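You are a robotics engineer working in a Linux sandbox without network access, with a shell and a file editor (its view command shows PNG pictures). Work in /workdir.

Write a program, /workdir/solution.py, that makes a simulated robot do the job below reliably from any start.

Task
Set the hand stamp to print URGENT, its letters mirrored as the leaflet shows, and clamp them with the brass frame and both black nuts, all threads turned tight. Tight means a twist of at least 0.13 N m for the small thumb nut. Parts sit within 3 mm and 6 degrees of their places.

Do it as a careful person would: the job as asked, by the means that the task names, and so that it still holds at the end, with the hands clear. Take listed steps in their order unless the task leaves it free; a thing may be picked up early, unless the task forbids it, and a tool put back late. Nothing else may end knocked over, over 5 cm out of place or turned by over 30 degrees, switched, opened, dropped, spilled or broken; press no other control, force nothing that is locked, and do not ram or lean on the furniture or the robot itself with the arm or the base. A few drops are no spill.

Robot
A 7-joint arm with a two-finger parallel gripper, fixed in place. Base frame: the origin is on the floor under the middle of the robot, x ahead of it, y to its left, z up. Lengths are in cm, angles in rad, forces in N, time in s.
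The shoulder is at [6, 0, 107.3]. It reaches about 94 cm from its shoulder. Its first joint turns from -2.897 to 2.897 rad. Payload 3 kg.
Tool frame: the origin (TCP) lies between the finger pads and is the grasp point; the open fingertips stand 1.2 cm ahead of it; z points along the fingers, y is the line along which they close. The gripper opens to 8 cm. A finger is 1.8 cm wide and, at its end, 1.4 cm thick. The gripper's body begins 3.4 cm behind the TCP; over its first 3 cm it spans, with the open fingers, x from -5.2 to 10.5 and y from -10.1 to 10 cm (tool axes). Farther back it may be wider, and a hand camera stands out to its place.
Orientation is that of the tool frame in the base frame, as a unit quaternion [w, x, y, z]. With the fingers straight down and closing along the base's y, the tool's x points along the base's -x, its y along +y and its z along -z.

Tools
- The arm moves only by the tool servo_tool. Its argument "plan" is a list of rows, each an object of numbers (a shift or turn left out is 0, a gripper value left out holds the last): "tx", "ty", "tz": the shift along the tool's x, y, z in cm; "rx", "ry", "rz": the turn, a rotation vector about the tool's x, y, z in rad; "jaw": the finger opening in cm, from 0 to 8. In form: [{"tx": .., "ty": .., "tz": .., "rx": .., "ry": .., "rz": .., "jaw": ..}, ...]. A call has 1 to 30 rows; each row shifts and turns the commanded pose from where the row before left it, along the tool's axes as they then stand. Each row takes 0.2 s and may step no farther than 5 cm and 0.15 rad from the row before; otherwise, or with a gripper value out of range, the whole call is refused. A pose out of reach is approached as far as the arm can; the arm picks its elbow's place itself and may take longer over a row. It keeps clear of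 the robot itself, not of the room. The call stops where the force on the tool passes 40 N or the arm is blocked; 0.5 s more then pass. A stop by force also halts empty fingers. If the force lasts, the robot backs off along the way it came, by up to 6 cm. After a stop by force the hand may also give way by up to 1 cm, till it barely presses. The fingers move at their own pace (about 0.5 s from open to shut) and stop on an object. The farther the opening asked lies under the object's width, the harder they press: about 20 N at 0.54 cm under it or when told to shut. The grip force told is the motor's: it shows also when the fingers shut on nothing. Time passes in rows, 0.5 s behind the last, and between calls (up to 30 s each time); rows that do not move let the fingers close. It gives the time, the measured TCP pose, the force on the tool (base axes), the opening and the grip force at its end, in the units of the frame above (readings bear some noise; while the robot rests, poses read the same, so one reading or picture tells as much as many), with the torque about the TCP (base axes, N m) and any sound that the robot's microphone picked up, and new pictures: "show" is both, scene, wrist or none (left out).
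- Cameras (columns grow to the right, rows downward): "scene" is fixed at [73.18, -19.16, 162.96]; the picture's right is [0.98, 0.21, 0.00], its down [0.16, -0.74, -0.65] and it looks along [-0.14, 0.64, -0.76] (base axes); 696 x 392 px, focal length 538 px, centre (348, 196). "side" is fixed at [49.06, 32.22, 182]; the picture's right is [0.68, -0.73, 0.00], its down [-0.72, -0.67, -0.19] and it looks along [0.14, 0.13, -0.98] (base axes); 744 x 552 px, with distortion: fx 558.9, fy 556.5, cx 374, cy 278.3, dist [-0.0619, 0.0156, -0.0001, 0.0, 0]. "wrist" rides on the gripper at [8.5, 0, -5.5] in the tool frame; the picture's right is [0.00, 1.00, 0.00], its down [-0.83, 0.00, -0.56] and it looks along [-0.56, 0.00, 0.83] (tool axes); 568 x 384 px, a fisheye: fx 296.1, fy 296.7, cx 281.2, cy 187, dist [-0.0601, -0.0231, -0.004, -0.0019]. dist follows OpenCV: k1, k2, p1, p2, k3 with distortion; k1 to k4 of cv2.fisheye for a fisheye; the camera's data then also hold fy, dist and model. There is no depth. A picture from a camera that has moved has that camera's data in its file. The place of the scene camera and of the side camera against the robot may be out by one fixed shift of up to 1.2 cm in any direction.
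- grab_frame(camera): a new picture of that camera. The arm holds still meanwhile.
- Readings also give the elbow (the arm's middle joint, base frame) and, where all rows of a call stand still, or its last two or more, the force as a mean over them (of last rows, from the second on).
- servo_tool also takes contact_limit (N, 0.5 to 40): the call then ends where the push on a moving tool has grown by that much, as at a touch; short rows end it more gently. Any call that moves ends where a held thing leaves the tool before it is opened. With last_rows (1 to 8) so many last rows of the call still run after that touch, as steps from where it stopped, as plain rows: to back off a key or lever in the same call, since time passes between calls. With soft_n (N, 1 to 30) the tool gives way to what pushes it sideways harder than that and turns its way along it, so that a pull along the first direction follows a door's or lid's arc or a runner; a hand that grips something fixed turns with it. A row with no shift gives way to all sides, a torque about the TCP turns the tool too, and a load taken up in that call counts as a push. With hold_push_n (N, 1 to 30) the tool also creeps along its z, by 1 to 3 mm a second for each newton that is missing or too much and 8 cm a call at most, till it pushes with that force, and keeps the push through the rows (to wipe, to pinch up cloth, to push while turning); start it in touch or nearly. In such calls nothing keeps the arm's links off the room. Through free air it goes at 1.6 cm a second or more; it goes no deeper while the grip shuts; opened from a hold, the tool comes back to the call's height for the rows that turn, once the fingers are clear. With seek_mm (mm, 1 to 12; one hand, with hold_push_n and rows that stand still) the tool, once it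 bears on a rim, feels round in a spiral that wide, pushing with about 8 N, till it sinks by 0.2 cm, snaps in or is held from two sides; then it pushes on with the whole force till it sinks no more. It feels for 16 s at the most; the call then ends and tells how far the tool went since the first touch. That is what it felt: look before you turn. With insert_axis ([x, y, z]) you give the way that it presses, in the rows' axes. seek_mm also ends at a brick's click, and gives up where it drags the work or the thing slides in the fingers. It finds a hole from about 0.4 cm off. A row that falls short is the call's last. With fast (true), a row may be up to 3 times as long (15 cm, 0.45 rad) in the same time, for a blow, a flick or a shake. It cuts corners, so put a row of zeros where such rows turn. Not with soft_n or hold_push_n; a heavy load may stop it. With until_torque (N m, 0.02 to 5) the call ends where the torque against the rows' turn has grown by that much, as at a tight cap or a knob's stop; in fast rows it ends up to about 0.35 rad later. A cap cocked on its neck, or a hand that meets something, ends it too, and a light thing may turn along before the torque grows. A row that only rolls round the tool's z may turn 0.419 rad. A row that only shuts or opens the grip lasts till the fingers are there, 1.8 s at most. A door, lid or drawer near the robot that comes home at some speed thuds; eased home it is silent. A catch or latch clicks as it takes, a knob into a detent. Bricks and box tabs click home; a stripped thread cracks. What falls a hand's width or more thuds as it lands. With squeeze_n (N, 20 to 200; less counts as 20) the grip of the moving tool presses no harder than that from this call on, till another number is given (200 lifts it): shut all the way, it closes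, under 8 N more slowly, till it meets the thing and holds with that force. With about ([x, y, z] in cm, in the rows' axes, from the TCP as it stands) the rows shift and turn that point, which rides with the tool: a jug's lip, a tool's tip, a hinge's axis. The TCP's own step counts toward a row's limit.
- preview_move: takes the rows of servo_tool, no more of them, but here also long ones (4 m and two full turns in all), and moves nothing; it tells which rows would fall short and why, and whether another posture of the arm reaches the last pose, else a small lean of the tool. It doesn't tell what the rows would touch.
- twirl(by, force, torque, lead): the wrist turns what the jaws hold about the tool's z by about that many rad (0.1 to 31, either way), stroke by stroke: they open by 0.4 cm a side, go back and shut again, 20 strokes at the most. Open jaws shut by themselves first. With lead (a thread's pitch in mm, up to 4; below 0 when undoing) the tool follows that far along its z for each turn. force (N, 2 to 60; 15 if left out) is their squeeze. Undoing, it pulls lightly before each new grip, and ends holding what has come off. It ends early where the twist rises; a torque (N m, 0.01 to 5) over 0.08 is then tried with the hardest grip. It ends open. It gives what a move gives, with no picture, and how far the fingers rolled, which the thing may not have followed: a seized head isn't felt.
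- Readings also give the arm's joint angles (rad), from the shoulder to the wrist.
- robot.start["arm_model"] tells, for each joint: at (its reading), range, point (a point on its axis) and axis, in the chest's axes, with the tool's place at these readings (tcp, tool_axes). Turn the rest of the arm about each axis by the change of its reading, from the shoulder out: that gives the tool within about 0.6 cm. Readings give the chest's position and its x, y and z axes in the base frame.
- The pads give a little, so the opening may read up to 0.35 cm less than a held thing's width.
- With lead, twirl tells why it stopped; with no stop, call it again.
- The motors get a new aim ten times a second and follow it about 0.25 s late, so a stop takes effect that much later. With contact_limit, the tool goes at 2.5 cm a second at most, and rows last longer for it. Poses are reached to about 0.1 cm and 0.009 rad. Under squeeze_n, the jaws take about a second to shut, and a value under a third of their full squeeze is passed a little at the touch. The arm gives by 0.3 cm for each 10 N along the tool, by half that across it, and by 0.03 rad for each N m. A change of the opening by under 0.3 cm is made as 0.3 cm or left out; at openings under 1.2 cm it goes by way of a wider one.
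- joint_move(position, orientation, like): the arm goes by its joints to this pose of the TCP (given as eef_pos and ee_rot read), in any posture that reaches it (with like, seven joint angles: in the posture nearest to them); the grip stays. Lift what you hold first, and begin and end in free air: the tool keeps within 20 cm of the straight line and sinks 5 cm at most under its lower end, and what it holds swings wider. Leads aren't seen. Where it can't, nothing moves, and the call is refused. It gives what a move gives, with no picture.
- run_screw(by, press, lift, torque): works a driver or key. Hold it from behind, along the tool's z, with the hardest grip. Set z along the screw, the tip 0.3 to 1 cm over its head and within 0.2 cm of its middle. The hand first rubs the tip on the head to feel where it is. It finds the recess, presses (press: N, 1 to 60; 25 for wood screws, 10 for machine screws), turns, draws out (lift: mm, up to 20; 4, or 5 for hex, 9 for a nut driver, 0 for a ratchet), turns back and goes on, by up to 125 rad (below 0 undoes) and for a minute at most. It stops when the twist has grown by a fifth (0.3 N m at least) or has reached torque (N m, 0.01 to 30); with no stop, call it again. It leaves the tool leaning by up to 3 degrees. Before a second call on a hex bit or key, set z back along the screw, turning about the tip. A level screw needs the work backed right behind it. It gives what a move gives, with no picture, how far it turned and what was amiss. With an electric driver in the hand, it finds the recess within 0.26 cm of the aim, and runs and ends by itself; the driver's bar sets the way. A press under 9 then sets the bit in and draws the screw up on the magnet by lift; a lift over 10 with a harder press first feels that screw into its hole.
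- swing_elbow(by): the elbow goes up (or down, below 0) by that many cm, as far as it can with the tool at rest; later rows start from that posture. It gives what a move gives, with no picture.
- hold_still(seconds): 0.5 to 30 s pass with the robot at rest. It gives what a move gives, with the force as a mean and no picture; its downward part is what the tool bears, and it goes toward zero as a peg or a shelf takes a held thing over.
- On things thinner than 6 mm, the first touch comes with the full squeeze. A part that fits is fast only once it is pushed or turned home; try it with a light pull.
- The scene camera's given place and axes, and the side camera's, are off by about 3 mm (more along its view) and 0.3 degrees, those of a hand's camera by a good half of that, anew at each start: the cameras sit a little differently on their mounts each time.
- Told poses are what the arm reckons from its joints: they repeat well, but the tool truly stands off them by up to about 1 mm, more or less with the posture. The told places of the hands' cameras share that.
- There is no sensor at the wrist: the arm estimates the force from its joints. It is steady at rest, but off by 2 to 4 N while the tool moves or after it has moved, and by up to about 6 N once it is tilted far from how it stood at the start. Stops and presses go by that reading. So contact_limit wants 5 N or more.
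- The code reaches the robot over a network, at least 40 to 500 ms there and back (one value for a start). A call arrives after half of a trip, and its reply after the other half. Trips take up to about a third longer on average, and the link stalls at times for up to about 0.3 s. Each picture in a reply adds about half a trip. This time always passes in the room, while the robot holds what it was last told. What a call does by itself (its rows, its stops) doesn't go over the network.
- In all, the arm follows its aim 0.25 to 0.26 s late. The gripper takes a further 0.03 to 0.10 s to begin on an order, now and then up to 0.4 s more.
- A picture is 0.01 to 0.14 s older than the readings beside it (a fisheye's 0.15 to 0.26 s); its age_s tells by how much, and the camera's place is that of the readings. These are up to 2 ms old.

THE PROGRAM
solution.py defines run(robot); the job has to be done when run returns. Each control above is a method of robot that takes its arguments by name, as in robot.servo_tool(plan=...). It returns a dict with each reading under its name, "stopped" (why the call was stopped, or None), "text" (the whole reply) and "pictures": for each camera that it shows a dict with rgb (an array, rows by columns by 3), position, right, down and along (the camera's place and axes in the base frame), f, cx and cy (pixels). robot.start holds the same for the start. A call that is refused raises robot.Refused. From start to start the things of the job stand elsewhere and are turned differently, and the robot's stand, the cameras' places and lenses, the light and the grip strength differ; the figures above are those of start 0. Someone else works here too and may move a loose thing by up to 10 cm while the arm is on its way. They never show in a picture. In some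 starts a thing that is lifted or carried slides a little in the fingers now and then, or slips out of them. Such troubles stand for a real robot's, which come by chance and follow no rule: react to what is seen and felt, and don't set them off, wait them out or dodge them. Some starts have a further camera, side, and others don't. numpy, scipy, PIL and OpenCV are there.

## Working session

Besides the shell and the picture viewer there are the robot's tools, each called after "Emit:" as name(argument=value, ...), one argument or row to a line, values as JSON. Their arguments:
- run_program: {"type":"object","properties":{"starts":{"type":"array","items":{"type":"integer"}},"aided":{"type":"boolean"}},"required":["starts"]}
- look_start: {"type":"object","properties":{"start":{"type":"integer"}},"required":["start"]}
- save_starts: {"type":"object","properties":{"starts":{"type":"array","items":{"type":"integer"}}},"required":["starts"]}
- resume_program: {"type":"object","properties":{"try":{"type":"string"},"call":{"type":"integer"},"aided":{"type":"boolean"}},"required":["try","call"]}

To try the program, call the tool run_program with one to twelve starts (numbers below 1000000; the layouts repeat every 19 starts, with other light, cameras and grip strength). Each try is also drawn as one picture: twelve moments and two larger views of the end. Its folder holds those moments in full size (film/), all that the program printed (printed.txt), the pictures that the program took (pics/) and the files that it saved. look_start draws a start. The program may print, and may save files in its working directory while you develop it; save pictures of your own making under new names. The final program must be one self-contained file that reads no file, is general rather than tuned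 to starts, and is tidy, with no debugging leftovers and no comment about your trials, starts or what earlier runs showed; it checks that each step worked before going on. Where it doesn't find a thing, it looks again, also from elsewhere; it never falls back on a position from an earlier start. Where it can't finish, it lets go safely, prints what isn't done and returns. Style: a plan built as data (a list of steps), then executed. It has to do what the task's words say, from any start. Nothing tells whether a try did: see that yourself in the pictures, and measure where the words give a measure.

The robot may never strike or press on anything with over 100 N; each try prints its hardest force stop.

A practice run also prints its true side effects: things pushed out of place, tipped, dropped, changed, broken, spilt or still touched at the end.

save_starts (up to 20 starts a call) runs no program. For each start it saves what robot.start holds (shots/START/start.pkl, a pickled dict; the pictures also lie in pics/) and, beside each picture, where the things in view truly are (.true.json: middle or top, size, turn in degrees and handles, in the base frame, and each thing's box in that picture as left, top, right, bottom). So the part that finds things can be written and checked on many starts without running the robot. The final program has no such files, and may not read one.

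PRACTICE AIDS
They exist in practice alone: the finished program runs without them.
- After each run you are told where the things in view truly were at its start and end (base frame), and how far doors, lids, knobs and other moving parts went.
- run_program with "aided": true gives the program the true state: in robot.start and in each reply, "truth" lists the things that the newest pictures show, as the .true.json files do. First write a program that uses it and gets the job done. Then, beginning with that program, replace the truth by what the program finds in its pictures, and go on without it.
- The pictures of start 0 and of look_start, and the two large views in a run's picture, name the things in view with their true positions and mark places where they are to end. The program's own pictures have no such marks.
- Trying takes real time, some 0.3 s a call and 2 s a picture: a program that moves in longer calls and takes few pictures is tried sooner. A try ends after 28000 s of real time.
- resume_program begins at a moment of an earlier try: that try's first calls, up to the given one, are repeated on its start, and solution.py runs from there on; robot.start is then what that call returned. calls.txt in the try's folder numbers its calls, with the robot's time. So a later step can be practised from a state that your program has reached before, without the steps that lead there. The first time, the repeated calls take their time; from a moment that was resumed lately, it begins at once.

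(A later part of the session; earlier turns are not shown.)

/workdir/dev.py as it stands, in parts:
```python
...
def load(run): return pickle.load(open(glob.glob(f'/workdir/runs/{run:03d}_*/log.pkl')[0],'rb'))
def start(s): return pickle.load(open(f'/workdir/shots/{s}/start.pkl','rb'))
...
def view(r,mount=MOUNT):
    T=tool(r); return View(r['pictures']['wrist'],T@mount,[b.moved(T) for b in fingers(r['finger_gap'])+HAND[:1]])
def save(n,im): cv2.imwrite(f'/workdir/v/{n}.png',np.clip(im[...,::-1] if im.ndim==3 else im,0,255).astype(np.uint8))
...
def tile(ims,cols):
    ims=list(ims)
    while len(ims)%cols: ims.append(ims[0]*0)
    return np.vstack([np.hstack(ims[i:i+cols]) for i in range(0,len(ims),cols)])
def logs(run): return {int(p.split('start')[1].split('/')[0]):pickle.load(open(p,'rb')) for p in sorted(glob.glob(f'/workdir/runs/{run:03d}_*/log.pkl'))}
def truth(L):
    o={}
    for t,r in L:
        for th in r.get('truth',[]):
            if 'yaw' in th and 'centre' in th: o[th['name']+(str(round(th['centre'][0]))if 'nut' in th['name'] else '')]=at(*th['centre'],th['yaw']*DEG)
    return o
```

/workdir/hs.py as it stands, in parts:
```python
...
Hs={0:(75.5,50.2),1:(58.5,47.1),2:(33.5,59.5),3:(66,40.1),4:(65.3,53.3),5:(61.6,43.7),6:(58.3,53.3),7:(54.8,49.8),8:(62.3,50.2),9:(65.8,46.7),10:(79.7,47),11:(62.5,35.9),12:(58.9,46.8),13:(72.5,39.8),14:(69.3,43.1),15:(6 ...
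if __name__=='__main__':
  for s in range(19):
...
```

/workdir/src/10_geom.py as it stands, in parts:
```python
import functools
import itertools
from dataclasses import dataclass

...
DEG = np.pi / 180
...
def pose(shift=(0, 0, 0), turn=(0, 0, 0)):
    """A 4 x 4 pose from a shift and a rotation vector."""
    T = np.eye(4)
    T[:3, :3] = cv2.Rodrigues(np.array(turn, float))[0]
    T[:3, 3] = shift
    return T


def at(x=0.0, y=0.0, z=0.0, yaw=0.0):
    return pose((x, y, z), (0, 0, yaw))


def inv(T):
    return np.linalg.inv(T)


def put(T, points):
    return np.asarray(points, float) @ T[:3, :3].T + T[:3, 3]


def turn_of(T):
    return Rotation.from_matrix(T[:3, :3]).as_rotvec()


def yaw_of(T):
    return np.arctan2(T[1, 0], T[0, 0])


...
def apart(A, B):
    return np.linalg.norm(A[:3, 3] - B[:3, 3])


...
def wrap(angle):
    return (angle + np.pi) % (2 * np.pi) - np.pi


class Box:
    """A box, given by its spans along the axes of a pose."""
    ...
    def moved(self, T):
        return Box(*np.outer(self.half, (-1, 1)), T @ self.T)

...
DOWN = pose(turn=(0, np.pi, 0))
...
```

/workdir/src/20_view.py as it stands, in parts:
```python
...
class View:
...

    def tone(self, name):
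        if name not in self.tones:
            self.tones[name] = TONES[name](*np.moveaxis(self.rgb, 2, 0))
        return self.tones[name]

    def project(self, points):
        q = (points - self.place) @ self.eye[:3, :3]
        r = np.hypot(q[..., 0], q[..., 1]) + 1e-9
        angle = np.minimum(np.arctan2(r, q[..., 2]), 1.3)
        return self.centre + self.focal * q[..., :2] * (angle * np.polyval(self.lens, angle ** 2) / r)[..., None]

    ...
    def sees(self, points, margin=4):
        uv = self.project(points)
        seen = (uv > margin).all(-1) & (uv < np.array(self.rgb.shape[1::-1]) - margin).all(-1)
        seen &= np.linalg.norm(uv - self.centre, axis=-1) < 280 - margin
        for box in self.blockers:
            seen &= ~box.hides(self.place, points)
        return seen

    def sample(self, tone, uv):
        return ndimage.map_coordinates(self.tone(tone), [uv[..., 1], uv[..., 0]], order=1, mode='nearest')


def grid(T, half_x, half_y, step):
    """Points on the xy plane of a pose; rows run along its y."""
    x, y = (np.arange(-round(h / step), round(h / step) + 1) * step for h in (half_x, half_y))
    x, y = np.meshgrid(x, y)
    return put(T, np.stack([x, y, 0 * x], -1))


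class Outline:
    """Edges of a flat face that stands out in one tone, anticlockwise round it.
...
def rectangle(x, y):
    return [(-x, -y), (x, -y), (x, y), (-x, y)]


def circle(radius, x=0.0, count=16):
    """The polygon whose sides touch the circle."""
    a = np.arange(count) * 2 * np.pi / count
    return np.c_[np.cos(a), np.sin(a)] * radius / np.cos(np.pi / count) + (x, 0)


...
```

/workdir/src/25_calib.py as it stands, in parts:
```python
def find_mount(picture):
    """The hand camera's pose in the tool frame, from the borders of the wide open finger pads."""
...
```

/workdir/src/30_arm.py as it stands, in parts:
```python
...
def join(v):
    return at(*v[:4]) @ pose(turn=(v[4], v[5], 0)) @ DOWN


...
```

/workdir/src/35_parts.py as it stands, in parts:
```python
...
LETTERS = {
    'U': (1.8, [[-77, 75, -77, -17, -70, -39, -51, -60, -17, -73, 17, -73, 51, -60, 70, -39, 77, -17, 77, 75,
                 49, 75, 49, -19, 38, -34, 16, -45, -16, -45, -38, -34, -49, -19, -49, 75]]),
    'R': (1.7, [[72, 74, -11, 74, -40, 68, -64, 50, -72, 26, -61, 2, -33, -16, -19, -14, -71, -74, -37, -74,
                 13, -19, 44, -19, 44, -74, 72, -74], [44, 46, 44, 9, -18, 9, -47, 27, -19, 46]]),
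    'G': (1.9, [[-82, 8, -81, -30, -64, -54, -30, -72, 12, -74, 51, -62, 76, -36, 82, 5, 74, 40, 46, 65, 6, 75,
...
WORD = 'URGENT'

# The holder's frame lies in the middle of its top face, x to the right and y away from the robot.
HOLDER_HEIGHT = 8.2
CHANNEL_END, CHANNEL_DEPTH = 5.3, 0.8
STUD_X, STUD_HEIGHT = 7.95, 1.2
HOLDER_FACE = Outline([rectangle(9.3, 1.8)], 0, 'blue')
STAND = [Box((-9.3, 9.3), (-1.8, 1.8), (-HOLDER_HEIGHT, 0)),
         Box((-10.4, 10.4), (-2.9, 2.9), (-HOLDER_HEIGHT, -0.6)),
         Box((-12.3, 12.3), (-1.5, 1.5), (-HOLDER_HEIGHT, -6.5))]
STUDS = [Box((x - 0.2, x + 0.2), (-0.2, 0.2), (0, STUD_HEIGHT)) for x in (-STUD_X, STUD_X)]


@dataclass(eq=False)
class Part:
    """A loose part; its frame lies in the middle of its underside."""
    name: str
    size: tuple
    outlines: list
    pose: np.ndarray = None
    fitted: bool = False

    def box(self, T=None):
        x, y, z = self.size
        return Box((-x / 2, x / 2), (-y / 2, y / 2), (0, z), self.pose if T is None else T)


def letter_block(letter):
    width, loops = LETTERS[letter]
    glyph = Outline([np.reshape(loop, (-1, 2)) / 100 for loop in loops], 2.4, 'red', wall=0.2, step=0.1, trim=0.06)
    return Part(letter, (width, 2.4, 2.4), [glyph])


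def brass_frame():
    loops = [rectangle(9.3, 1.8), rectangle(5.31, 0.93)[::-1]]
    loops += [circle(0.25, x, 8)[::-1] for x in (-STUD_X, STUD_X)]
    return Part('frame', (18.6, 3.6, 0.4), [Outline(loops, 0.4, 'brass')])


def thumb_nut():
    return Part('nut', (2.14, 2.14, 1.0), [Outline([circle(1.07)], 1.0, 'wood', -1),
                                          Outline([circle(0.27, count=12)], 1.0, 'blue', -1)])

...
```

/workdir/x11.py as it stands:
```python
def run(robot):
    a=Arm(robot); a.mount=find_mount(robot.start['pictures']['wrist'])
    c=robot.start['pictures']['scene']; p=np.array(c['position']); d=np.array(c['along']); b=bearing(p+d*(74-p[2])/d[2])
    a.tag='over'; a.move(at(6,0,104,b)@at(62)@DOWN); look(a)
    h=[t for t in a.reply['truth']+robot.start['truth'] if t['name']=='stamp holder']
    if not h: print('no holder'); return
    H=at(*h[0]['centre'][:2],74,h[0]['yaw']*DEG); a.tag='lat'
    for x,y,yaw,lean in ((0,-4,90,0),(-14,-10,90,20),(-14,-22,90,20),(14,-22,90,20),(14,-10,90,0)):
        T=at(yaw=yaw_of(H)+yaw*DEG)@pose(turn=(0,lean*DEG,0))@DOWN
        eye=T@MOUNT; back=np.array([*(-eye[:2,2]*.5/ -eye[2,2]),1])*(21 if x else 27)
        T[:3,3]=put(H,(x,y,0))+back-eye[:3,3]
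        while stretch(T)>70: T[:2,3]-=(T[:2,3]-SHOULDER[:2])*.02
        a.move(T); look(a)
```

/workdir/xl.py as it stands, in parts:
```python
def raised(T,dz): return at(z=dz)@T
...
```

View /workdir/start0/pics/000_scene.png

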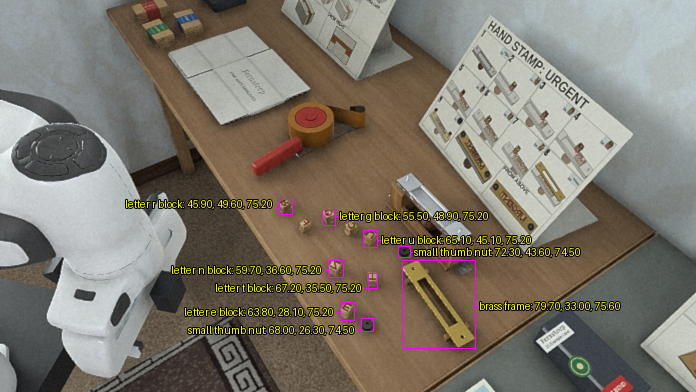

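```bash
cd /workdir && ls shots/0 shots/0/pics; python3 - <<'E'
import json,glob
d=json.load(open(glob.glob('shots/0/pics/*scene.true.json')[0]))
for t in (d if isinstance(d,list) else d['things']): print({k:v for k,v in t.items() if k!='box'})
E
cat lst.py; sed -n 1,40p runs/018_start19/calls.txt; ls runs/018_start19
```

```text
shots/0:
pics
start.pkl

shots/0/pics:
000_scene.json
000_scene.png
000_scene.true.json
000_side.json
000_side.png
000_side.true.json
000_wrist.json
000_wrist.png
000_wrist.true.json
{'name': 'letter u block', 'centre': [65.1, 45.1, 75.2], 'size': [1.8, 2.4, 2.4], 'yaw': 155.0, 'tilt': 0, 'foot_top_z': [74.0, 76.4]}
{'name': 'letter r block', 'centre': [45.9, 49.6, 75.2], 'size': [1.7, 2.4, 2.4], 'yaw': 140.0, 'tilt': 0, 'foot_top_z': [74.0, 76.4]}
{'name': 'letter g block', 'centre': [55.5, 48.9, 75.2], 'size': [1.9, 2.4, 2.4], 'yaw': 40.0, 'tilt': 0, 'foot_top_z': [74.0, 76.4]}
{'name': 'letter e block', 'centre': [63.8, 28.1, 75.2], 'size': [1.5, 2.4, 2.4], 'yaw': 162.0, 'tilt': 0, 'foot_top_z': [74.0, 76.4]}
{'name': 'letter n block', 'centre': [59.7, 36.6, 75.2], 'size': [2.0, 2.4, 2.4], 'yaw': 71.0, 'tilt': 0, 'foot_top_z': [74.0, 76.4]}
{'name': 'letter t block', 'centre': [67.2, 35.5, 75.2], 'size': [1.6, 2.4, 2.4], 'yaw': -169.0, 'tilt': 0, 'foot_top_z': [74.0, 76.4]}
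{'name': 'brass frame', 'centre': [79.7, 33.0, 75.6], 'size': [18.6, 3.6, 0.4], 'yaw': -50.0, 'tilt': 0, 'foot_top_z': [75.4, 75.8]}
{'name': 'small thumb nut', 'centre': [72.3, 43.6, 74.5], 'size': [2.2, 2.1, 1.0], 'yaw': 110.0, 'tilt': 0, 'foot_top_z': [74.0, 75.0]}
{'name': 'small thumb nut', 'centre': [68.0, 26.3, 74.5], 'size': [2.2, 2.1, 1.0], 'yaw': 72.0, 'tilt': 0, 'foot_top_z': [74.0, 75.0]}
import json,glob,pickle,sys
for s in map(int,sys.argv[1:]):
    st=pickle.load(open(f'shots/{s}/start.pkl','rb'))
    print('---',s,st['eef_pos'],st['chest position'],list(st['pictures']), st['pictures']['scene']['position'],st['pictures']['scene']['f'], st['pictures'].get('side',{}).get('position'),st['pictures']['wrist']['f'])
    seen={}
    for c in ['side','scene','wrist']:
        try: t=json.load(open(f'shots/{s}/pics/000_{c}.true.json'))
        except: continue
        for th in t['things']:
            seen[(th['name'],tuple(th.get('centre',th.get('top',()))))]=th
    print('   '+' | '.join(f"{th['name'].replace('letter ','').replace(' block','')} {th.get('centre')} {th.get('yaw')}" if 'centre' in th and 'size' in th else str(th) for k,th in sorted(seen.items())))
1 2.2 s servo_tool
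2 3.2 s servo_tool
3 5.2 s servo_tool
4 6.1 s servo_tool
5 7.7 s servo_tool
6 8.7 s servo_tool
7 9.7 s servo_tool
8 10.6 s servo_tool
9 12.6 s servo_tool
10 13.6 s servo_tool
11 14.7 s servo_tool
12 15.7 s servo_tool
calls.txt
film
film.png
log.pkl
pics
printed.txt
solution.py
```

```bash
cd /workdir && cat > lay.py <<'E'
from dev import *
import json
def layout(s):
    o={}
    for c in ('side','scene','wrist'):
        try: t=json.load(open(f'/workdir/shots/{s}/pics/000_{c}.true.json'))
        except: continue
        for th in t['things']:
            if 'centre' in th and 'size' in th:
                n=th['name']
                if 'nut' in n: n+=str(round(th['centre'][0]))+'_'+str(round(th['centre'][1]))
                o[n]=th
    return o
HC={0:(76.4,50.2),17:(76.4,50.2),1:(58.7,46.7),2:(33.5,59.5),3:(66,40),4:(65.3,53.3),5:(61.6,43.7),6:(58.3,53.3),7:(55.2,50.2),8:(62.3,50.2),9:(65.8,46.7),10:(79.9,46.7),11:(62.5,35.9),12:(58.9,46.8),13:(72.8,39.6),14:(69.3,43.1),15:(61.8,42.6),16:(54.7,50.3),18:(58.7,39.6)}
if __name__=='__main__':
  for s in range(19):
    o=layout(s); H=at(*HC[s],0,(0 if s==2 else -45)*DEG)
    out=[]
    for n,th in sorted(o.items()):
        p=put(inv(H),th['centre']); out.append(f"{n.replace('letter ','').replace(' block','').replace('small thumb ','')[:5]}({p[0]:.0f},{p[1]:.0f},{np.round(wrap(th['yaw']*DEG-yaw_of(H))/DEG):.0f})")
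    print(s,' '.join(out))
E
python3 lay.py; ls v | head -50
```

```text
0 brass(14,-10,-5) e(7,-25,-153) g(-14,-16,85) n(-2,-21,116) r(-21,-22,-175) t(4,-17,-124) u(-4,-12,-160) nut68(11,-23,117) nut72(2,-8,155)
1 brass(13,-12,11) frame(13,-12,11) e(7,-19,21) g(19,-4,31) n(8,-23,-100) r(14,-19,108) t(-18,-21,-98) u(-22,-15,148) postc(37,-18,0) sende(32,0,90) nut42(2,-25,157) nut47(-1,-16,-41)
2 brass(5,-18,7) c(-8,-14,-4) e(-13,-13,-178) f(-14,-21,6) g(3,-10,35) n(-15,2,-126) r(-10,-23,-73) t(2,-25,-145) u(-24,-10,-52) nut25(-8,-7,33) nut52(18,-4,137) stamp(0,0,0)
3 brass(14,-16,-29) e(-3,-13,-163) g(18,3,-157) n(-19,-2,103) r(-17,-7,-54) t(-21,-27,-176) u(-8,-26,-52) nut46(-10,-18,149) nut57(12,-25,158)
4 brass(8,-14,-17) frame(8,-14,-17) c(-8,-13,-4) e(-4,-20,-15) f(-14,-20,6) g(-25,-15,-162) n(-1,-27,76) r(-4,-8,-10) t(-9,-20,-110) u(-19,-10,175) nut59(15,-24,-173) nut66(21,-20,-25)
5 brass(15,-11,-1) e(-20,-20,-118) g(5,-21,133) n(12,-21,-5) r(-15,-6,177) t(0,-9,-12) u(22,-18,-28) postc(38,-17,0) nut50(-3,-13,-39) nut53(2,-14,99)
6 brass(5,-12,13) frame(5,-12,13) c(-8,-13,-4) e(-15,-11,111) f(-14,-20,6) g(22,-20,12) n(21,-13,127) r(12,-20,64) t(1,-23,-168) u(-10,-23,122) nut38(-4,-24,75) nut47(-14,-2,122)
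7 brass(10,-11,22) c(-8,-14,-4) e(19,-25,-67) f(-14,-21,6) g(-10,-20,-64) n(-3,-7,-36) r(7,-24,148) t(-2,-27,156) u(-22,-1,-141) red t(-37,-9,100) nut27(-24,-16,-152) nut54(17,-19,53)
8 brass(13,-14,21) e(17,-22,52) f(-14,-21,6) g(-11,-6,-21) n(-6,-28,-123) r(-21,-8,-21) t(1,-16,175) u(-1,-11,-140) nut44(-5,-22,174) nut49(-3,-15,72)
9 brass(14,-12,5) frame(14,-12,5) c(-8,-14,-4) e(-5,-21,-29) f(-14,-21,6) g(-12,-28,-12) n(-4,-26,-145) r(5,-23,100) t(15,-24,-100) u(2,-6,-11) nut64(15,-18,123) nut68(21,-18,79) stamp(-0,0,0)
10 brass(14,-16,-27) e(-10,-20,-54) g(-3,-10,-127) n(-4,-20,-143) r(2,-21,94) t(-9,-26,160) u(-14,-8,46) nut68(-1,-15,179) nut70(13,-28,74)
11 brass(6,-15,-14) frame(6,-15,-14) c(-9,-14,-4) e(-21,-13,153) f(-15,-21,6) g(22,-26,-54) n(-3,-29,-75) r(-13,-5,125) t(22,-21,140) u(5,-22,169) nut47(1,-23,-13) nut62(6,-7,-2)
12 brass(14,-17,0) e(-2,-10,31) f(-14,-21,6) g(7,-11,-164) n(-21,-22,-77) r(-1,-20,72) t(-2,-24,13) u(13,-9,-117) nut40(-7,-19,146) nut47(-17,-0,-74)
13 brass(13,-12,0) e(-19,-9,128) f(-14,-21,6) g(-1,-10,127) n(-10,-25,20) r(17,-4,158) t(-16,-2,43) u(-12,-8,77) red t(-37,-9,100) nut57(2,-24,97) nut72(20,-21,-35)
14 brass(10,-13,-4) frame(10,-13,-4) c(-8,-14,-4) e(7,-22,-135) f(-14,-21,6) g(-13,-9,120) n(-21,4,149) r(-23,-6,155) t(-18,-14,-35) u(-25,-16,0) nut48(-6,-24,34) nut67(20,-23,84) stamp(-0,0,0)
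15 brass(8,-18,-1) frame(8,-18,-1) c(-8,-13,-4) e(-14,-7,30) f(-14,-20,6) g(-13,-11,129) n(19,-25,134) r(-2,-6,-71) t(-20,-21,-24) u(-20,-8,-6) nut45(-4,-20,-76) nut69(20,-10,44)
16 brass(11,-11,2) frame(11,-11,2) green(38,-0,0) e(23,-25,-173) g(16,-17,80) n(-21,3,120) r(-16,3,-4) t(-13,-15,33) u(3,-21,173) postc(38,-17,0) sende(33,0,90) nut45(7,-21,118) nut46(-3,-9,154) warni(44,1,90)
17 brass(13,-18,4) e(9,-10,96) g(-1,-23,134) n(11,-24,9) r(-17,-11,-1) t(-8,-24,13) u(-21,-12,43) nut66(-4,-10,135) nut72(18,-24,-112)
18 brass(13,-15,0) frame(13,-15,0) c(-8,-14,-4) e(15,-25,72) f(-14,-21,6) g(-11,-27,-116) n(-21,-17,-85) r(7,-9,99) t(14,-7,14) u(-13,-7,116) nut38(-6,-23,66) nut51(10,-21,-120) stamp(-0,0,0)
a.png
b.png
c.png
```

```bash
cd /workdir && cat > t.py <<'E'
from dev import *
ims=[]
for s,L in logs(18).items():
    ims.append(L[[i for i,(t,r) in enumerate(L) if t=='over' and 'wrist' in r['pictures']][0]][1]['pictures']['wrist']['rgb'])
save('a',tile(ims,3))
E
python3 t.py
```

```text
(no output)
```

View /workdir/v/a.png

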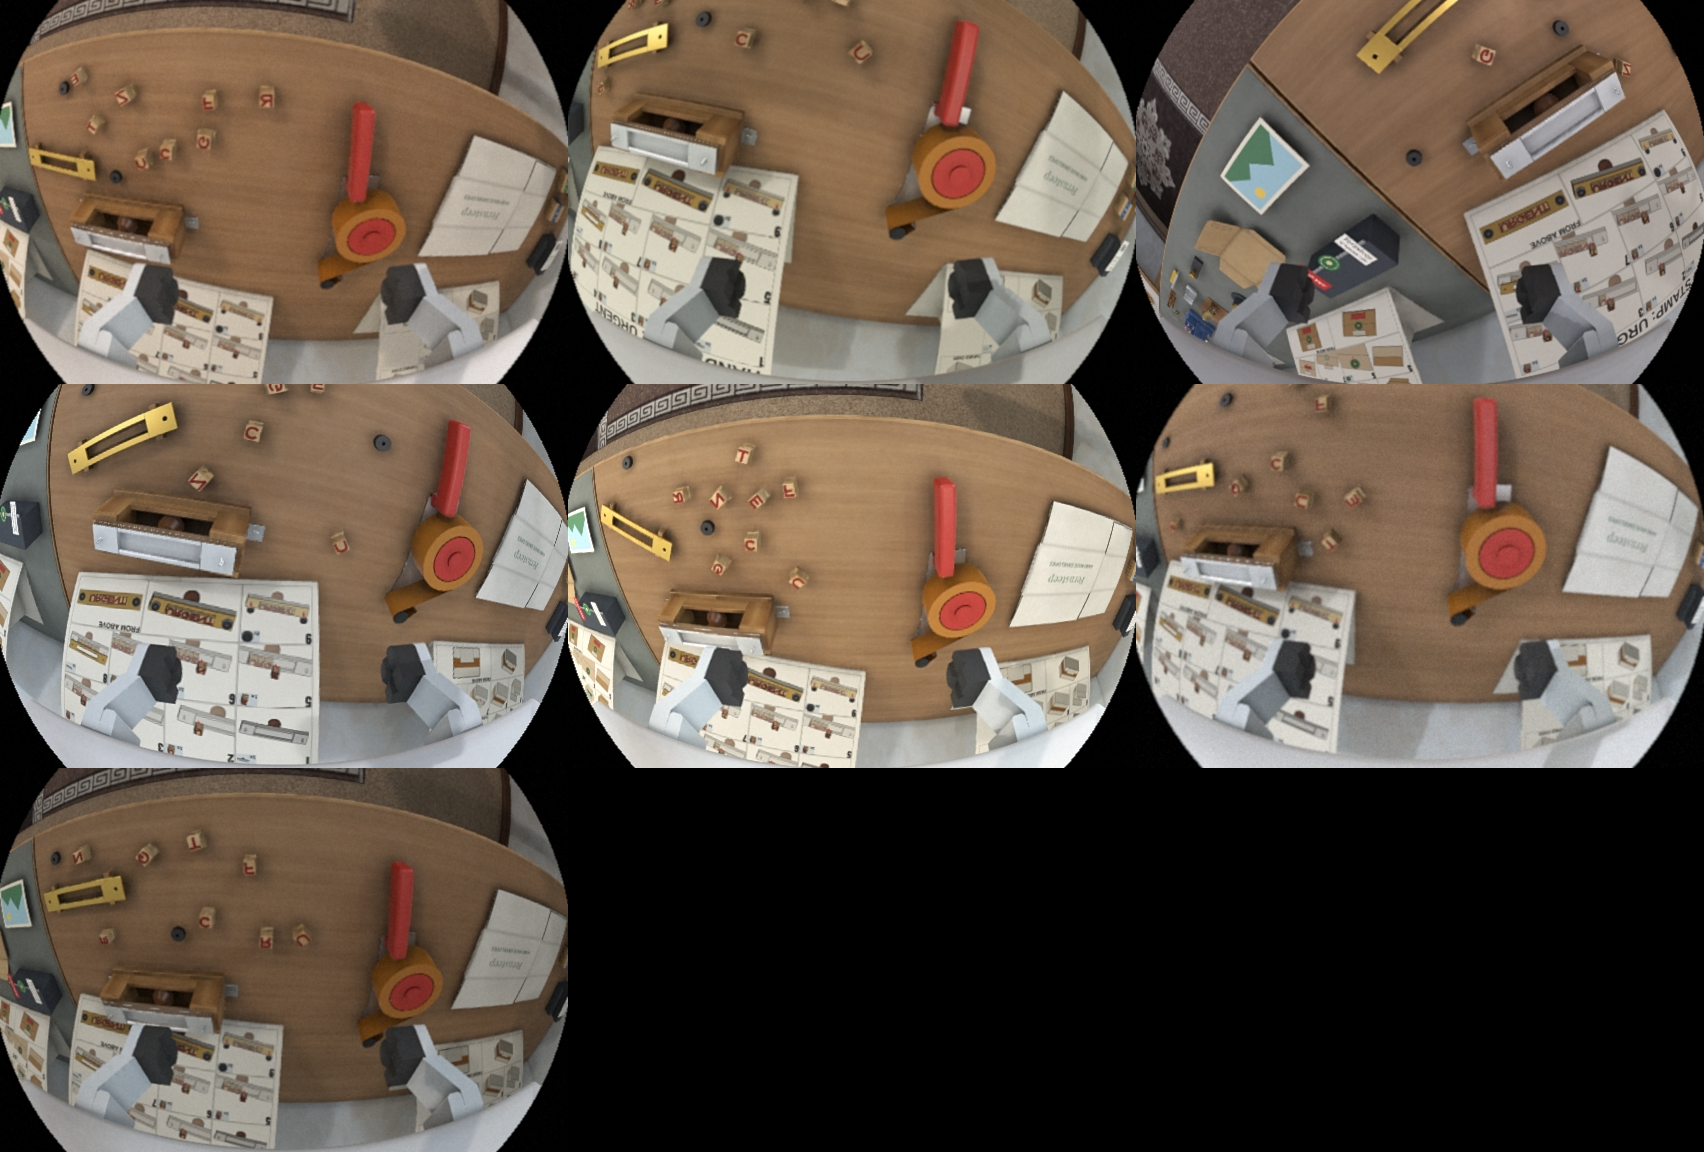

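```bash
cd /workdir && cat > t.py <<'E'
from dev import *
for run in range(2,18):
    try: L=load(run)
    except Exception as e: print(run,'no log'); continue
    for i,(t,r) in enumerate(L):
        if r.get('stopped') and 'left' in str(r['stopped']):
            print(run,i,t,r['stopped'])
            for tt,q in L[i-3:i+2]: print('    ',q['time_s'],q['eef_pos'],q['finger_gap'],q['grasp_force'])
            print(r['text'][-400:])
            break
L=load(17); print([k for k in L[5][1]]); print(L[5][1]['text'])
E
python3 t.py
```

```text
6 62 pickG stopped in row 8: the held thing left the tool; the commanded pose is now the measured one
     93.6 [31.64, 28.21, 77.21] 1.76 43.4
     94.4 [31.62, 28.14, 79.18] 1.76 43.2
     95.5 [31.64, 28.24, 89.13] 1.76 43.0
     97.6 [43.39, 32.8, 89.01] 0.0 33.5
     105.0 [59.38, 38.99, 87.94] 0.0 33.1
, 0.09]
finger_gap: 0.0
grasp_force: 33.5
joint angles: [0.253, 0.166, 0.517, 2.435, -0.955, 0.602, -1.194]
elbow: [16.89, 7.01, 137.31]
joints allow a turn about the tool's z of: [3.316, -2.443]
chest position: [0.01, -0.01, 107.31]
chest axes: [[1.0, 0.0, 0.0], [0.0, 1.0, 0.0], [0.0, 0.0, 1.0]]
heard: thud
stopped in row 8: the held thing left the tool; the commanded pose is now the measured one
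8 56  stopped in row 3: the held thing left the tool; the commanded pose is now the measured one
     97.9 [51.43, 11.24, 76.24] 3.48 0.0
     99.7 [51.43, 11.23, 76.25] 1.42 43.1
     100.5 [51.45, 11.24, 78.24] 1.42 43.2
     101.5 [51.29, 11.18, 86.9] 0.0 33.0
     102.2 [51.29, 11.29, 88.98] 0.0 33.3
.01, 0.0, 0.01]
finger_gap: 0.0
grasp_force: 33.0
joint angles: [1.26, 0.25, -0.967, 2.499, 0.415, 0.532, -2.093]
elbow: [16.3, 9.71, 136.79]
joints allow a turn about the tool's z of: [4.712, -1.745]
chest position: [0.01, -0.01, 107.31]
chest axes: [[1.0, 0.0, 0.0], [0.0, 1.0, 0.0001], [0.0, -0.0001, 1.0]]
stopped in row 3: the held thing left the tool; the commanded pose is now the measured one
15 no log
['stopped', 'text', 'time_s', 'eef_pos', 'ee_rot', 'ft_force', 'mean force', 'ft_torque', 'finger_gap', 'grasp_force', 'joint angles', 'elbow', "joints allow a turn about the tool's z of", 'chest position', 'chest axes', 'stops so far', 'truth', 'pictures']
time_s: 326.5
eef_pos: [50.95, 17.14, 78.94]
ee_rot: [-0.38, 0.119, 0.916, 0.049]
ft_force: [-0.4, 1.8, 3.4]
mean force: [-0.41, 1.81, 3.44]
ft_torque: [-0.15, -0.3, -0.08]
finger_gap: 4.13
grasp_force: 0.1
joint angles: [0.665, 0.742, -0.469, 1.862, 0.621, 1.443, 0.087]
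elbow: [29.39, 13.6, 125.59]
joints allow a turn about the tool's z of: [2.269, -4.712]
chest position: [0.01, 0.0, 107.31]
chest axes: [[1.0, 0.0, 0.0], [0.0, 1.0, 0.0], [0.0, 0.0, 1.0]]
stops so far: 2, the hardest at 40 N
```

```bash
cd /workdir && cat > t.py <<'E'
from lay import *
print({(round(start(s)['chest position'][2],1),)+tuple(sorted({th['foot_top_z'][0] for th in layout(s).values() if 'letter' in th['name']})) for s in range(19)})
for s,L in logs(18).items(): print(s,{round(T[2,3],1) for n,T in truth(L).items() if 'letter' in n or 'holder' in n},L[0][1]['eef_pos'],end='; ')
L=load(6)
for i,(t,r) in enumerate(L):
    for th in r.get('truth',[]):
        if th.get('tilt',0)>20: print(i,t,th['name'],th['centre'],th['yaw'],th['tilt'],th['size'],th.get('box'))
E
python3 t.py; python3 - <<'E'
import cv2
im=cv2.imread('/workdir/shots/13/pics/000_scene.png'); print(im.shape)
E
```

```text
{(107.3, 74.0)}
19 {np.float64(75.2), np.float64(79.5)} [18.7, 43.31, 103.53]; 20 {np.float64(75.2), np.float64(79.5)} [12.65, 41.37, 105.72]; 21 {np.float64(75.2), np.float64(79.5)} [41.17, 30.53, 105.26]; 26 {np.float64(75.2), np.float64(79.5)} [6.38, 52.15, 108.37]; 29 {np.float64(75.2), np.float64(79.5)} [38.26, 14.92, 110.75]; 32 {np.float64(75.2), np.float64(79.5)} [44.23, 31.23, 110.25]; 36 {np.float64(75.2), np.float64(79.5)} [42.91, -7.18, 113.02]; 135 pickT letter t block [61.2, 30.6, 75.1] -139.0 102 [1.6, 2.4, 2.4] None
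136 pickT letter t block [61.2, 30.6, 75.1] -139.0 102 [1.6, 2.4, 2.4] None
137 overT letter t block [61.2, 30.6, 75.1] -139.0 102 [1.6, 2.4, 2.4] None
138 overT letter t block [61.2, 30.6, 75.1] -139.0 102 [1.6, 2.4, 2.4] None
139 overT letter t block [61.2, 30.6, 75.1] -139.0 102 [1.6, 2.4, 2.4] None
140 overT letter t block [61.2, 30.6, 75.1] -139.0 102 [1.6, 2.4, 2.4] None
141 overT letter t block [61.2, 30.6, 75.1] -139.0 102 [1.6, 2.4, 2.4] None
142 overT letter t block [61.2, 30.6, 75.1] -139.0 102 [1.6, 2.4, 2.4] None
143 lowT letter t block [61.2, 30.6, 75.1] -139.0 102 [1.6, 2.4, 2.4] None
144 lowT letter t block [61.2, 30.6, 75.1] -139.0 102 [1.6, 2.4, 2.4] None
145 lowT letter t block [61.2, 30.6, 75.1] -139.0 102 [1.6, 2.4, 2.4] None
146 setT letter t block [61.2, 30.6, 75.1] -139.0 102 [1.6, 2.4, 2.4] None
147 end letter t block [61.2, 30.6, 75.1] -139.0 102 [1.6, 2.4, 2.4] None
148 end letter t block [61.2, 30.6, 75.1] -139.0 102 [1.6, 2.4, 2.4] None
149 end letter t block [61.2, 30.6, 75.1] -139.0 102 [1.6, 2.4, 2.4] None
150 end letter t block [61.2, 30.6, 75.1] -139.0 102 [1.6, 2.4, 2.4] None
(392, 696, 3)
```

```bash
cd /workdir && cat > t.py <<'E'
from dev import *
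L=load(6); ims=[]
for i,(t,r) in enumerate(L):
    if i>=130 and 'wrist' in r['pictures']:
        v=view(r); uv=v.project(np.array([61.2,30.6,75.1])); print(i,t,uv,v.place)
        if 40<uv[0]<520 and 40<uv[1]<340:
            x,y=uv.astype(int); ims.append(cv2.resize(v.rgb[y-40:y+40,x-40:x+40],None,fx=5,fy=5,interpolation=cv2.INTER_CUBIC))
save('a',tile(ims,4))
L=logs(18)[26]
r=[r for t,r in L if t=='lat' and 'wrist' in r['pictures']][0]
save('b',cv2.resize(r['pictures']['wrist']['rgb'],None,fx=2,fy=2,interpolation=cv2.INTER_CUBIC))
im=start(0)['pictures']['scene']['rgb'][10:250,410:640]; save('c',cv2.resize(im,None,fx=4,fy=4,interpolation=cv2.INTER_CUBIC))
E
python3 t.py
```

```text
130 pickT [ 363.919  267.669] [ 58.715  17.326  85.542]
137 overT [ 100.480   91.995] [ 49.187  37.086  93.063]
143 lowT [  84.588  102.407] [ 49.182  36.932  90.753]
146 setT [ 101.519   90.820] [ 49.161  37.003  93.223]
150 end [ 178.222  157.185] [ 53.935  34.850  97.475]
```

View /workdir/v/a.png

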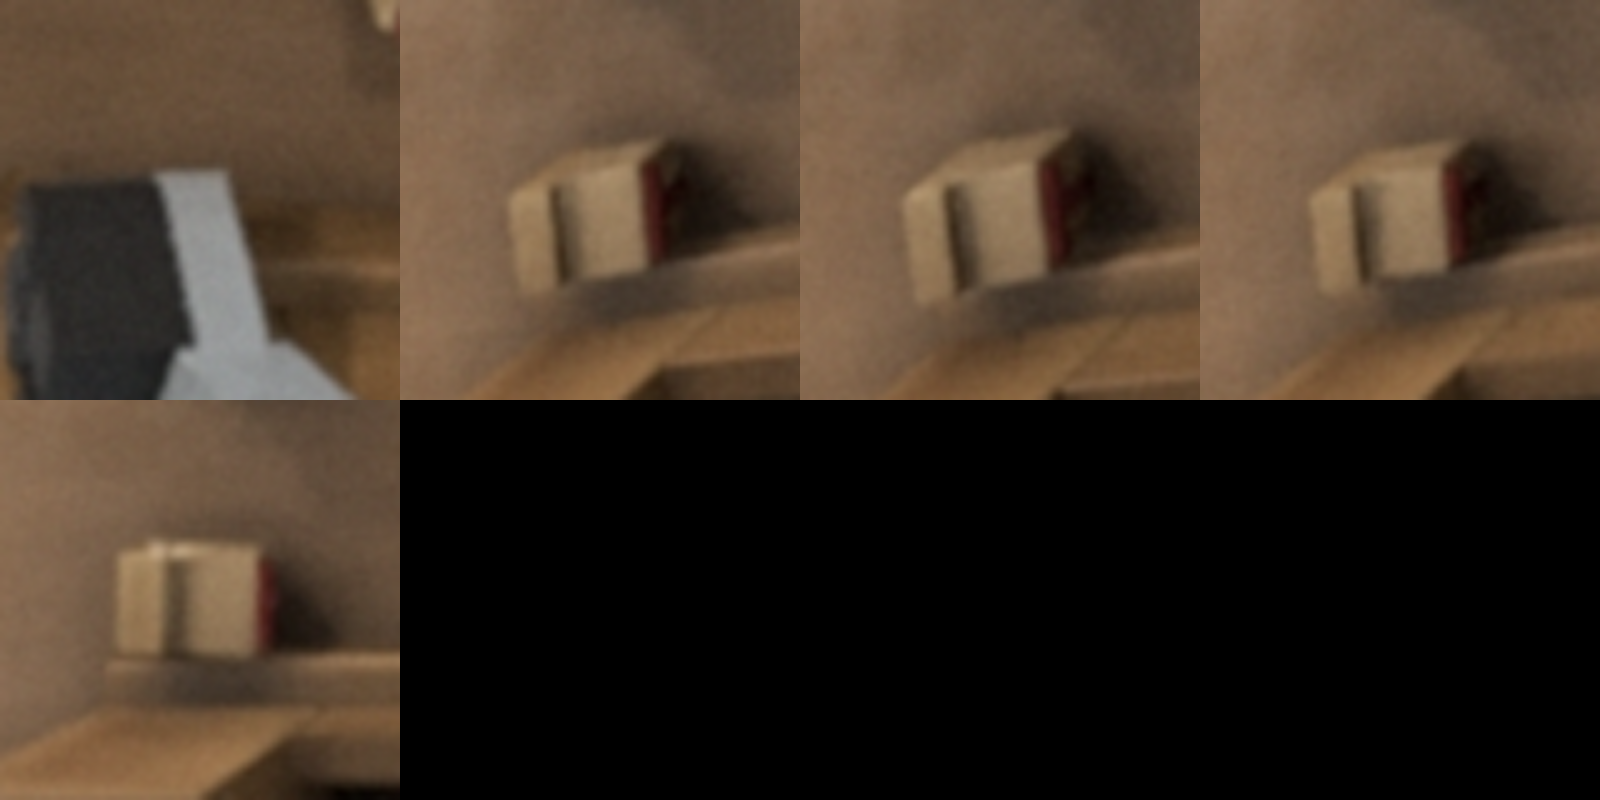

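View /workdir/v/b.png

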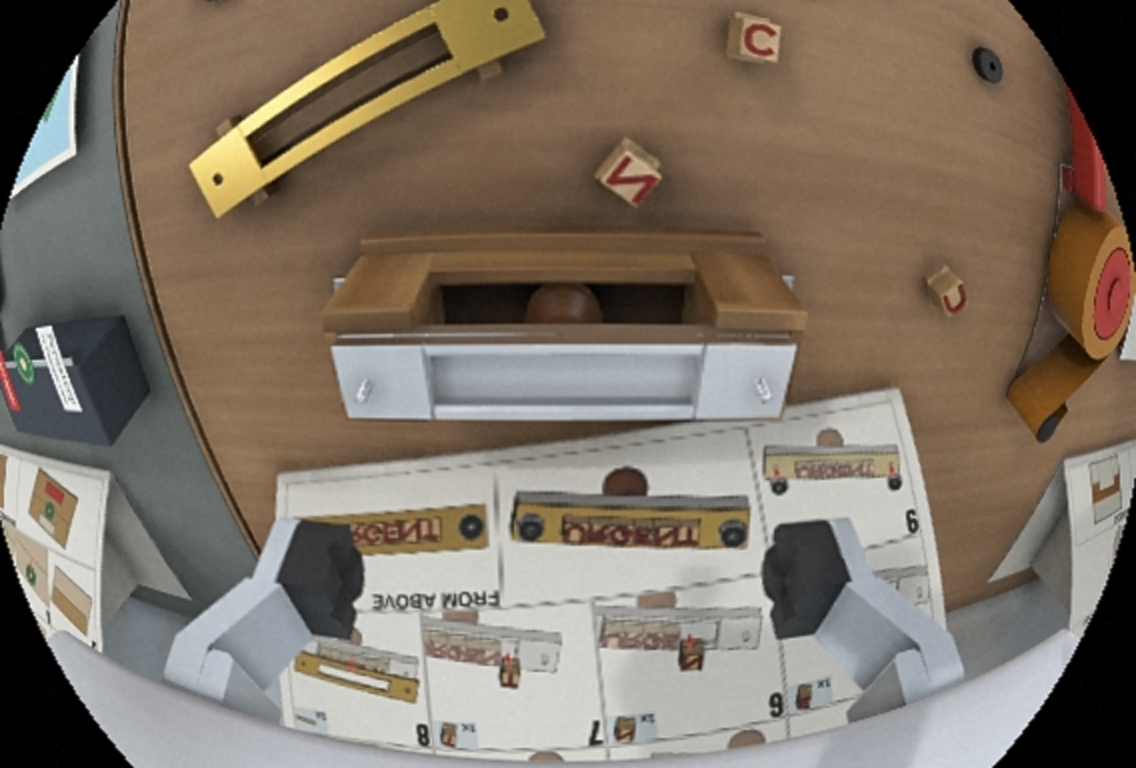

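```bash
cd /workdir && cp -r src src_old && python3 - <<'E'
import re
def sub(f,a,b,n=1):
    s=open(f).read(); assert a in s,(f,a); open(f,'w').write(s.replace(a,b) if n==0 else s.replace(a,b,n))
sub('src/10_geom.py','import functools','import copy\nimport functools')
sub('src/10_geom.py','from dataclasses import dataclass','from dataclasses import dataclass')
sub('src/10_geom.py','''def inv(T):''','''def raised(T, by):
    return at(z=by) @ T


def inv(T):''')
sub('src/20_view.py','''    def tone(self, name):''','''    def behind(self, boxes):
        """The same picture with more things in the way."""
        view = copy.copy(self)
        view.blockers = self.blockers + list(boxes)
        return view

    def tone(self, name):''')
E
cat > src/30_arm.py <<'E'


# ---------------------------------------------------------------- the arm

SHOULDER = np.array([6.0, 0.0, 107.3])


def bearing(point):
    return np.arctan2(point[1] - SHOULDER[1], point[0] - SHOULDER[0])


def stretch(T):
    """How far from the shoulder the wrist has to be for a tool pose."""
    flange = put(T, (0, 0, -20.7)) - SHOULDER
    along = flange @ T[:3, 2]
    return np.hypot(along, np.sqrt(flange @ flange - along ** 2) - 8.8)


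def split(T):
    """A tool pose as place, twist and lean; the twist is counted as the last joint can take it."""
    R = (T @ DOWN)[:3, :3]
    axis = np.cross([0, 0, 1], R[2])
    lean = -axis / (np.linalg.norm(axis) + 1e-12) * np.arccos(np.clip(R[2, 2], -1, 1))
    twist = yaw_of(T @ DOWN @ pose(turn=-lean))
    middle = bearing(T[:3, 3]) + 45 * DEG
    return np.r_[T[:3, 3], middle + wrap(twist - middle), lean[:2]]


def join(v):
    return at(*v[:4]) @ pose(turn=(v[4], v[5], 0)) @ DOWN


def twist_of(T):
    return split(T)[3]


def within_reach(T):
    return stretch(T) < 70.6 and abs(twist_of(T) - bearing(T[:3, 3]) - 45 * DEG) < 157 * DEG


def between(A, B, step=4.0, turn=0.13):
    """Tool poses from A (left out) to B, a row apart."""
    a, b = split(A), split(B)
    n = max(np.linalg.norm((b - a)[:3]) / step, np.linalg.norm((b - a)[3:]) * 1.1 / turn)
    return [join(a + (b - a) * s) for s in np.linspace(0, 1, int(n) + 2)[1:]]


def rows_through(start, steps):
    """The rows for a list of tool poses and finger openings, and the pose at their end."""
    rows = []
    for step in steps:
        if np.isscalar(step):
            rows.append({'jaw': float(step)})
        else:
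            D = inv(start) @ step
            values = np.r_[D[:3, 3], turn_of(D)].round(6).tolist()
            rows.append(dict(zip(('tx', 'ty', 'tz', 'rx', 'ry', 'rz'), values)))
            start = step
    return rows, start


class Arm:
    """Moves the tool to poses in the base frame and keeps the newest readings."""

    def __init__(self, robot):
        self.robot = robot
        self.note(robot.start)
        self.aim = self.pose

    def note(self, reply):
        self.reply = reply
        self.pose = pose(reply['eef_pos'], Rotation.from_quat(np.roll(reply['ee_rot'], -1)).as_rotvec())
        self.gap = reply['finger_gap']
        return reply

    def follow(self, steps, jaw=None, **options):
        """Runs through tool poses and finger openings; tells whether it got to the end."""
        for first in range(0, len(steps), 30):
            rows, end = rows_through(self.aim, steps[first:first + 30])
            if jaw is not None:
                rows[0]['jaw'], jaw = float(jaw), None
            reply = self.note(self.robot.servo_tool(plan=rows, **options))
            if reply['stopped'] or 'out of reach' in reply['text']:
                self.aim = self.pose
                return False
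            self.aim = end
        return True

    def move(self, *poses, step=4.0, **options):
        """Goes through the poses in straight lines, pausing at each."""
        path = []
        for A, B in zip((self.aim, *poses), poses):
            path += between(A, B, step) + [B]
        return self.follow(path, **options)

    def settle(self, T, **options):
        """Goes to a pose and corrects the aim until the tool reads it closely."""
        arrived = self.move(T, **options)
        for _ in range(3):
            miss = inv(self.pose) @ T
            if not arrived or (np.linalg.norm(miss[:3, 3]) < 0.04 and np.linalg.norm(turn_of(miss)) < 0.005):
                break
            arrived = self.move(self.aim @ miss, **options)
        return arrived

    def jaws(self, opening):
        self.follow([opening, self.aim, self.aim])

    def picture(self):
        self.follow([self.aim], show='wrist')
        return self.reply['pictures']['wrist']

    def reaches(self, *poses):
        path = []
        for A, B in zip((self.aim, *poses), poses):
            path += between(A, B, 25, 0.9)
        return 'fall short' not in self.robot.preview_move(plan=rows_through(self.aim, path)[0])['text']
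E
python3 - <<'E'
s=open('/workdir/src/35_parts.py').read()
head=s[:s.index("# The holder's frame lies")]
open('/workdir/src/35_parts.py','w').write(head+'''# The holder's frame lies in the middle of its top face, x to the right and y away from the robot.
TABLE = 74.0
HOLDER_HEIGHT = 8.2
CHANNEL_END, CHANNEL_DEPTH = 5.3, 0.8
STUD_X, STUD_HEIGHT = 7.95, 1.2
FRAME_THICKNESS, NUT_HEIGHT = 0.4, 1.0
HOLDER_FACE = Outline([rectangle(9.3, 1.8)], 0, 'blue')
STAND = [Box((-9.3, 9.3), (-1.8, 1.8), (-0.6, 0)),
         Box((-10.4, 10.4), (-2.9, 2.9), (-HOLDER_HEIGHT, -0.6)),
         Box((-12.3, 12.3), (-1.5, 1.5), (-HOLDER_HEIGHT, -6.5))]
STAND += [Box((x - 0.2, x + 0.2), (-0.2, 0.2), (0, STUD_HEIGHT)) for x in (-STUD_X, STUD_X)]
LEAFLET_WIDTH, LEAFLET_HEIGHT, LEAFLET_LEAN = 42.0, 29.7, 26 * DEG

PAD = grid(pose((0, 0, 0.3), (np.pi / 2, 0, 0)), 0.9, 0.9, 0.05).reshape(-1, 3)


def pinch(point, bite, yaw, lean=0.0):
    """The tool pose whose pads reach down by bite below a point and are centred there (angles in degrees)."""
    T = at(yaw=yaw * DEG) @ pose(turn=(0, lean * DEG, 0)) @ DOWN
    pad = put(T, PAD)
    low = pad[:, 2].min()
    middle = pad[pad[:, 2] < low + bite].mean(0)
    return pose(point - np.r_[middle[:2], low + bite]) @ T


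@dataclass(eq=False)
class Grip:
    """A tool pose in a part's frame, with the part's width between the pads."""
    tool: np.ndarray
    width: float
    cost: float = 0.0
    across: bool = True     # the fingers close across the holder
    skew: float = 0.0       # how far they turn the part as they close


@dataclass(eq=False)
class Part:
    """A loose part; its frame lies in the middle of its underside."""
    name: str
    shape: list
    outlines: list
    turns: tuple            # the turns that leave it looking the same
    grips: list             # with which it can be fitted
    rough_grips: list       # with which it can only be moved on the table
    least_share: float
    pose: np.ndarray = None
    fitted: bool = False

    def boxes(self, T=None):
        return [box.moved(self.pose if T is None else T) for box in self.shape]

    @functools.cached_property
    def skin(self):
        return np.vstack([box.skin(0.4) for box in self.shape])


def letter_block(letter):
    width, loops = LETTERS[letter]
    xs = (-width / 2, width / 2)
    shape = [Box(xs, (-1.2, 1.2), (0, 0.8)), Box(xs, (-0.9, 0.9), (0.8, 2.4))]
    glyph = Outline([np.reshape(loop, (-1, 2)) / 100 for loop in loops], 2.4, 'red', wall=0.2, step=0.1, trim=0.06)
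    grips = [Grip(pinch((min(0, width - 1.85) / 2, 0, 2.2), 0.9, yaw), 1.8) for yaw in (0, 180)]
    grips += [Grip(pinch((0, 0, 2.2), 0.55, yaw, lean), width, 1 + lean / 30, False)
              for yaw, lean in ((90, 0), (-90, 0), (-90, 20), (-90, 35))]
    rough = []
    for yaw, lean, skew in itertools.product((0, 90, 180, 270), (0, 20, 40), (0, -15, 15, -30, 30, 44)):
        rough.append(Grip(pinch((0, 0, 2.2), 0.9, yaw, lean), width if yaw % 180 else 1.8,
                          lean / 40 + abs(skew) / 15, skew=skew * DEG))
    return Part(letter, shape, [glyph], (0, np.pi) if letter == 'N' else (0,), grips, rough, 0.6)


def brass_frame():
    zs = (0, FRAME_THICKNESS)
    shape = [Box(side * np.array([5.3, 9.3]), (-1.8, 1.8), zs) for side in (-1, 1)]
    shape += [Box((-5.3, 5.3), side * np.array([0.93, 1.8]), zs) for side in (-1, 1)]
    loops = [rectangle(9.3, 1.8), rectangle(5.31, 0.93)[::-1]]
    loops += [circle(0.25, x, 8)[::-1] for x in (-STUD_X, STUD_X)]
    grips = [Grip(pinch((x, 0, FRAME_THICKNESS), 0.65, yaw), 3.6, abs(x) / 4) for x in (0, -2.5, 2.5) for yaw in (0, 180)]
    grips += [Grip(pinch((x, 0, FRAME_THICKNESS), 0.55, yaw, 32), 4.0, 2, False) for x in (-7.3, 7.3) for yaw in (-90, 90)]
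    return Part('frame', shape, [Outline(loops, FRAME_THICKNESS, 'brass')], (0, np.pi), grips, grips, 0.4)


def thumb_nut():
    shape = [Box((-1.07, 1.07), (-1.07, 1.07), (0, NUT_HEIGHT))]
    outlines = [Outline([circle(1.07)], NUT_HEIGHT, 'wood', -1), Outline([circle(0.27, count=12)], NUT_HEIGHT, 'blue', -1)]
    grips = [Grip(pinch((0, 0, NUT_HEIGHT), 0.72, yaw, lean), 2.14, lean / 30)
             for yaw, lean in ((0, 0), (90, 0), (180, 0), (255, 25), (255, 45))]
    return Part('nut', shape, outlines, tuple(np.arange(24) * 15 * DEG), grips, grips, 0.4)


def home_of(letter):
    """A letter's pose in the holder's frame, with the row closed up to the right."""
    before = sum(LETTERS[other][0] for other in WORD[:WORD.index(letter)])
    return at(CHANNEL_END - before - LETTERS[letter][0] / 2, 0, -CHANNEL_DEPTH)
''')
E
cat > t.py <<'E'
from dev import *
for s,L in list(logs(18).items()):
    tr=truth(L); Hh=tr['stamp holder']; H=at(*Hh[:2,3],82.2,yaw_of(Hh))
    if H[:3,1]@(H[:3,3]-SHOULDER)<0: H=H@at(yaw=np.pi)
    m=find_mount(L[0][1]['pictures']['wrist'])
    cells=grid(H@at(0,-6,-8.2),45,32,.4); wood=np.zeros(cells.shape[:2]); paper=wood.copy(); seenc=wood.copy()
    for t,r in L[1:]:
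        if 'wrist' in r['pictures']:
            v=view(r,m).behind([b.moved(H) for b in STAND]); seen=v.sees(cells)&(np.linalg.norm(cells-v.place,axis=-1)<2.2*(v.place[2]-74))
            uv=v.project(cells); w=ndimage.uniform_filter(v.sample('wood',uv),2); red=ndimage.uniform_filter(v.sample('red',uv),2)
            w0,r0=np.median(w[seen&(np.abs(put(inv(H),cells)[...,1]+14)<14)&(np.abs(put(inv(H),cells)[...,0])<24)]),0
            core=seen&(np.abs(put(inv(H),cells)[...,1]+14)<14)&(np.abs(put(inv(H),cells)[...,0])<24); r0=np.median(red[core])
            wood+=seen&(np.abs(w-w0)<14)&(np.abs(red-r0)<9); paper+=seen&(w<w0-22); seenc+=seen
    globals().setdefault('ims',[]).append(np.dstack([255*(wood>0),255*paper/np.maximum(seenc,1),80*(seenc>0)])[::-1])
save('a',cv2.resize(tile(ims,4),None,fx=2,fy=2,interpolation=cv2.INTER_NEAREST))
E
python3 t.py
```

```text
(no output)
```

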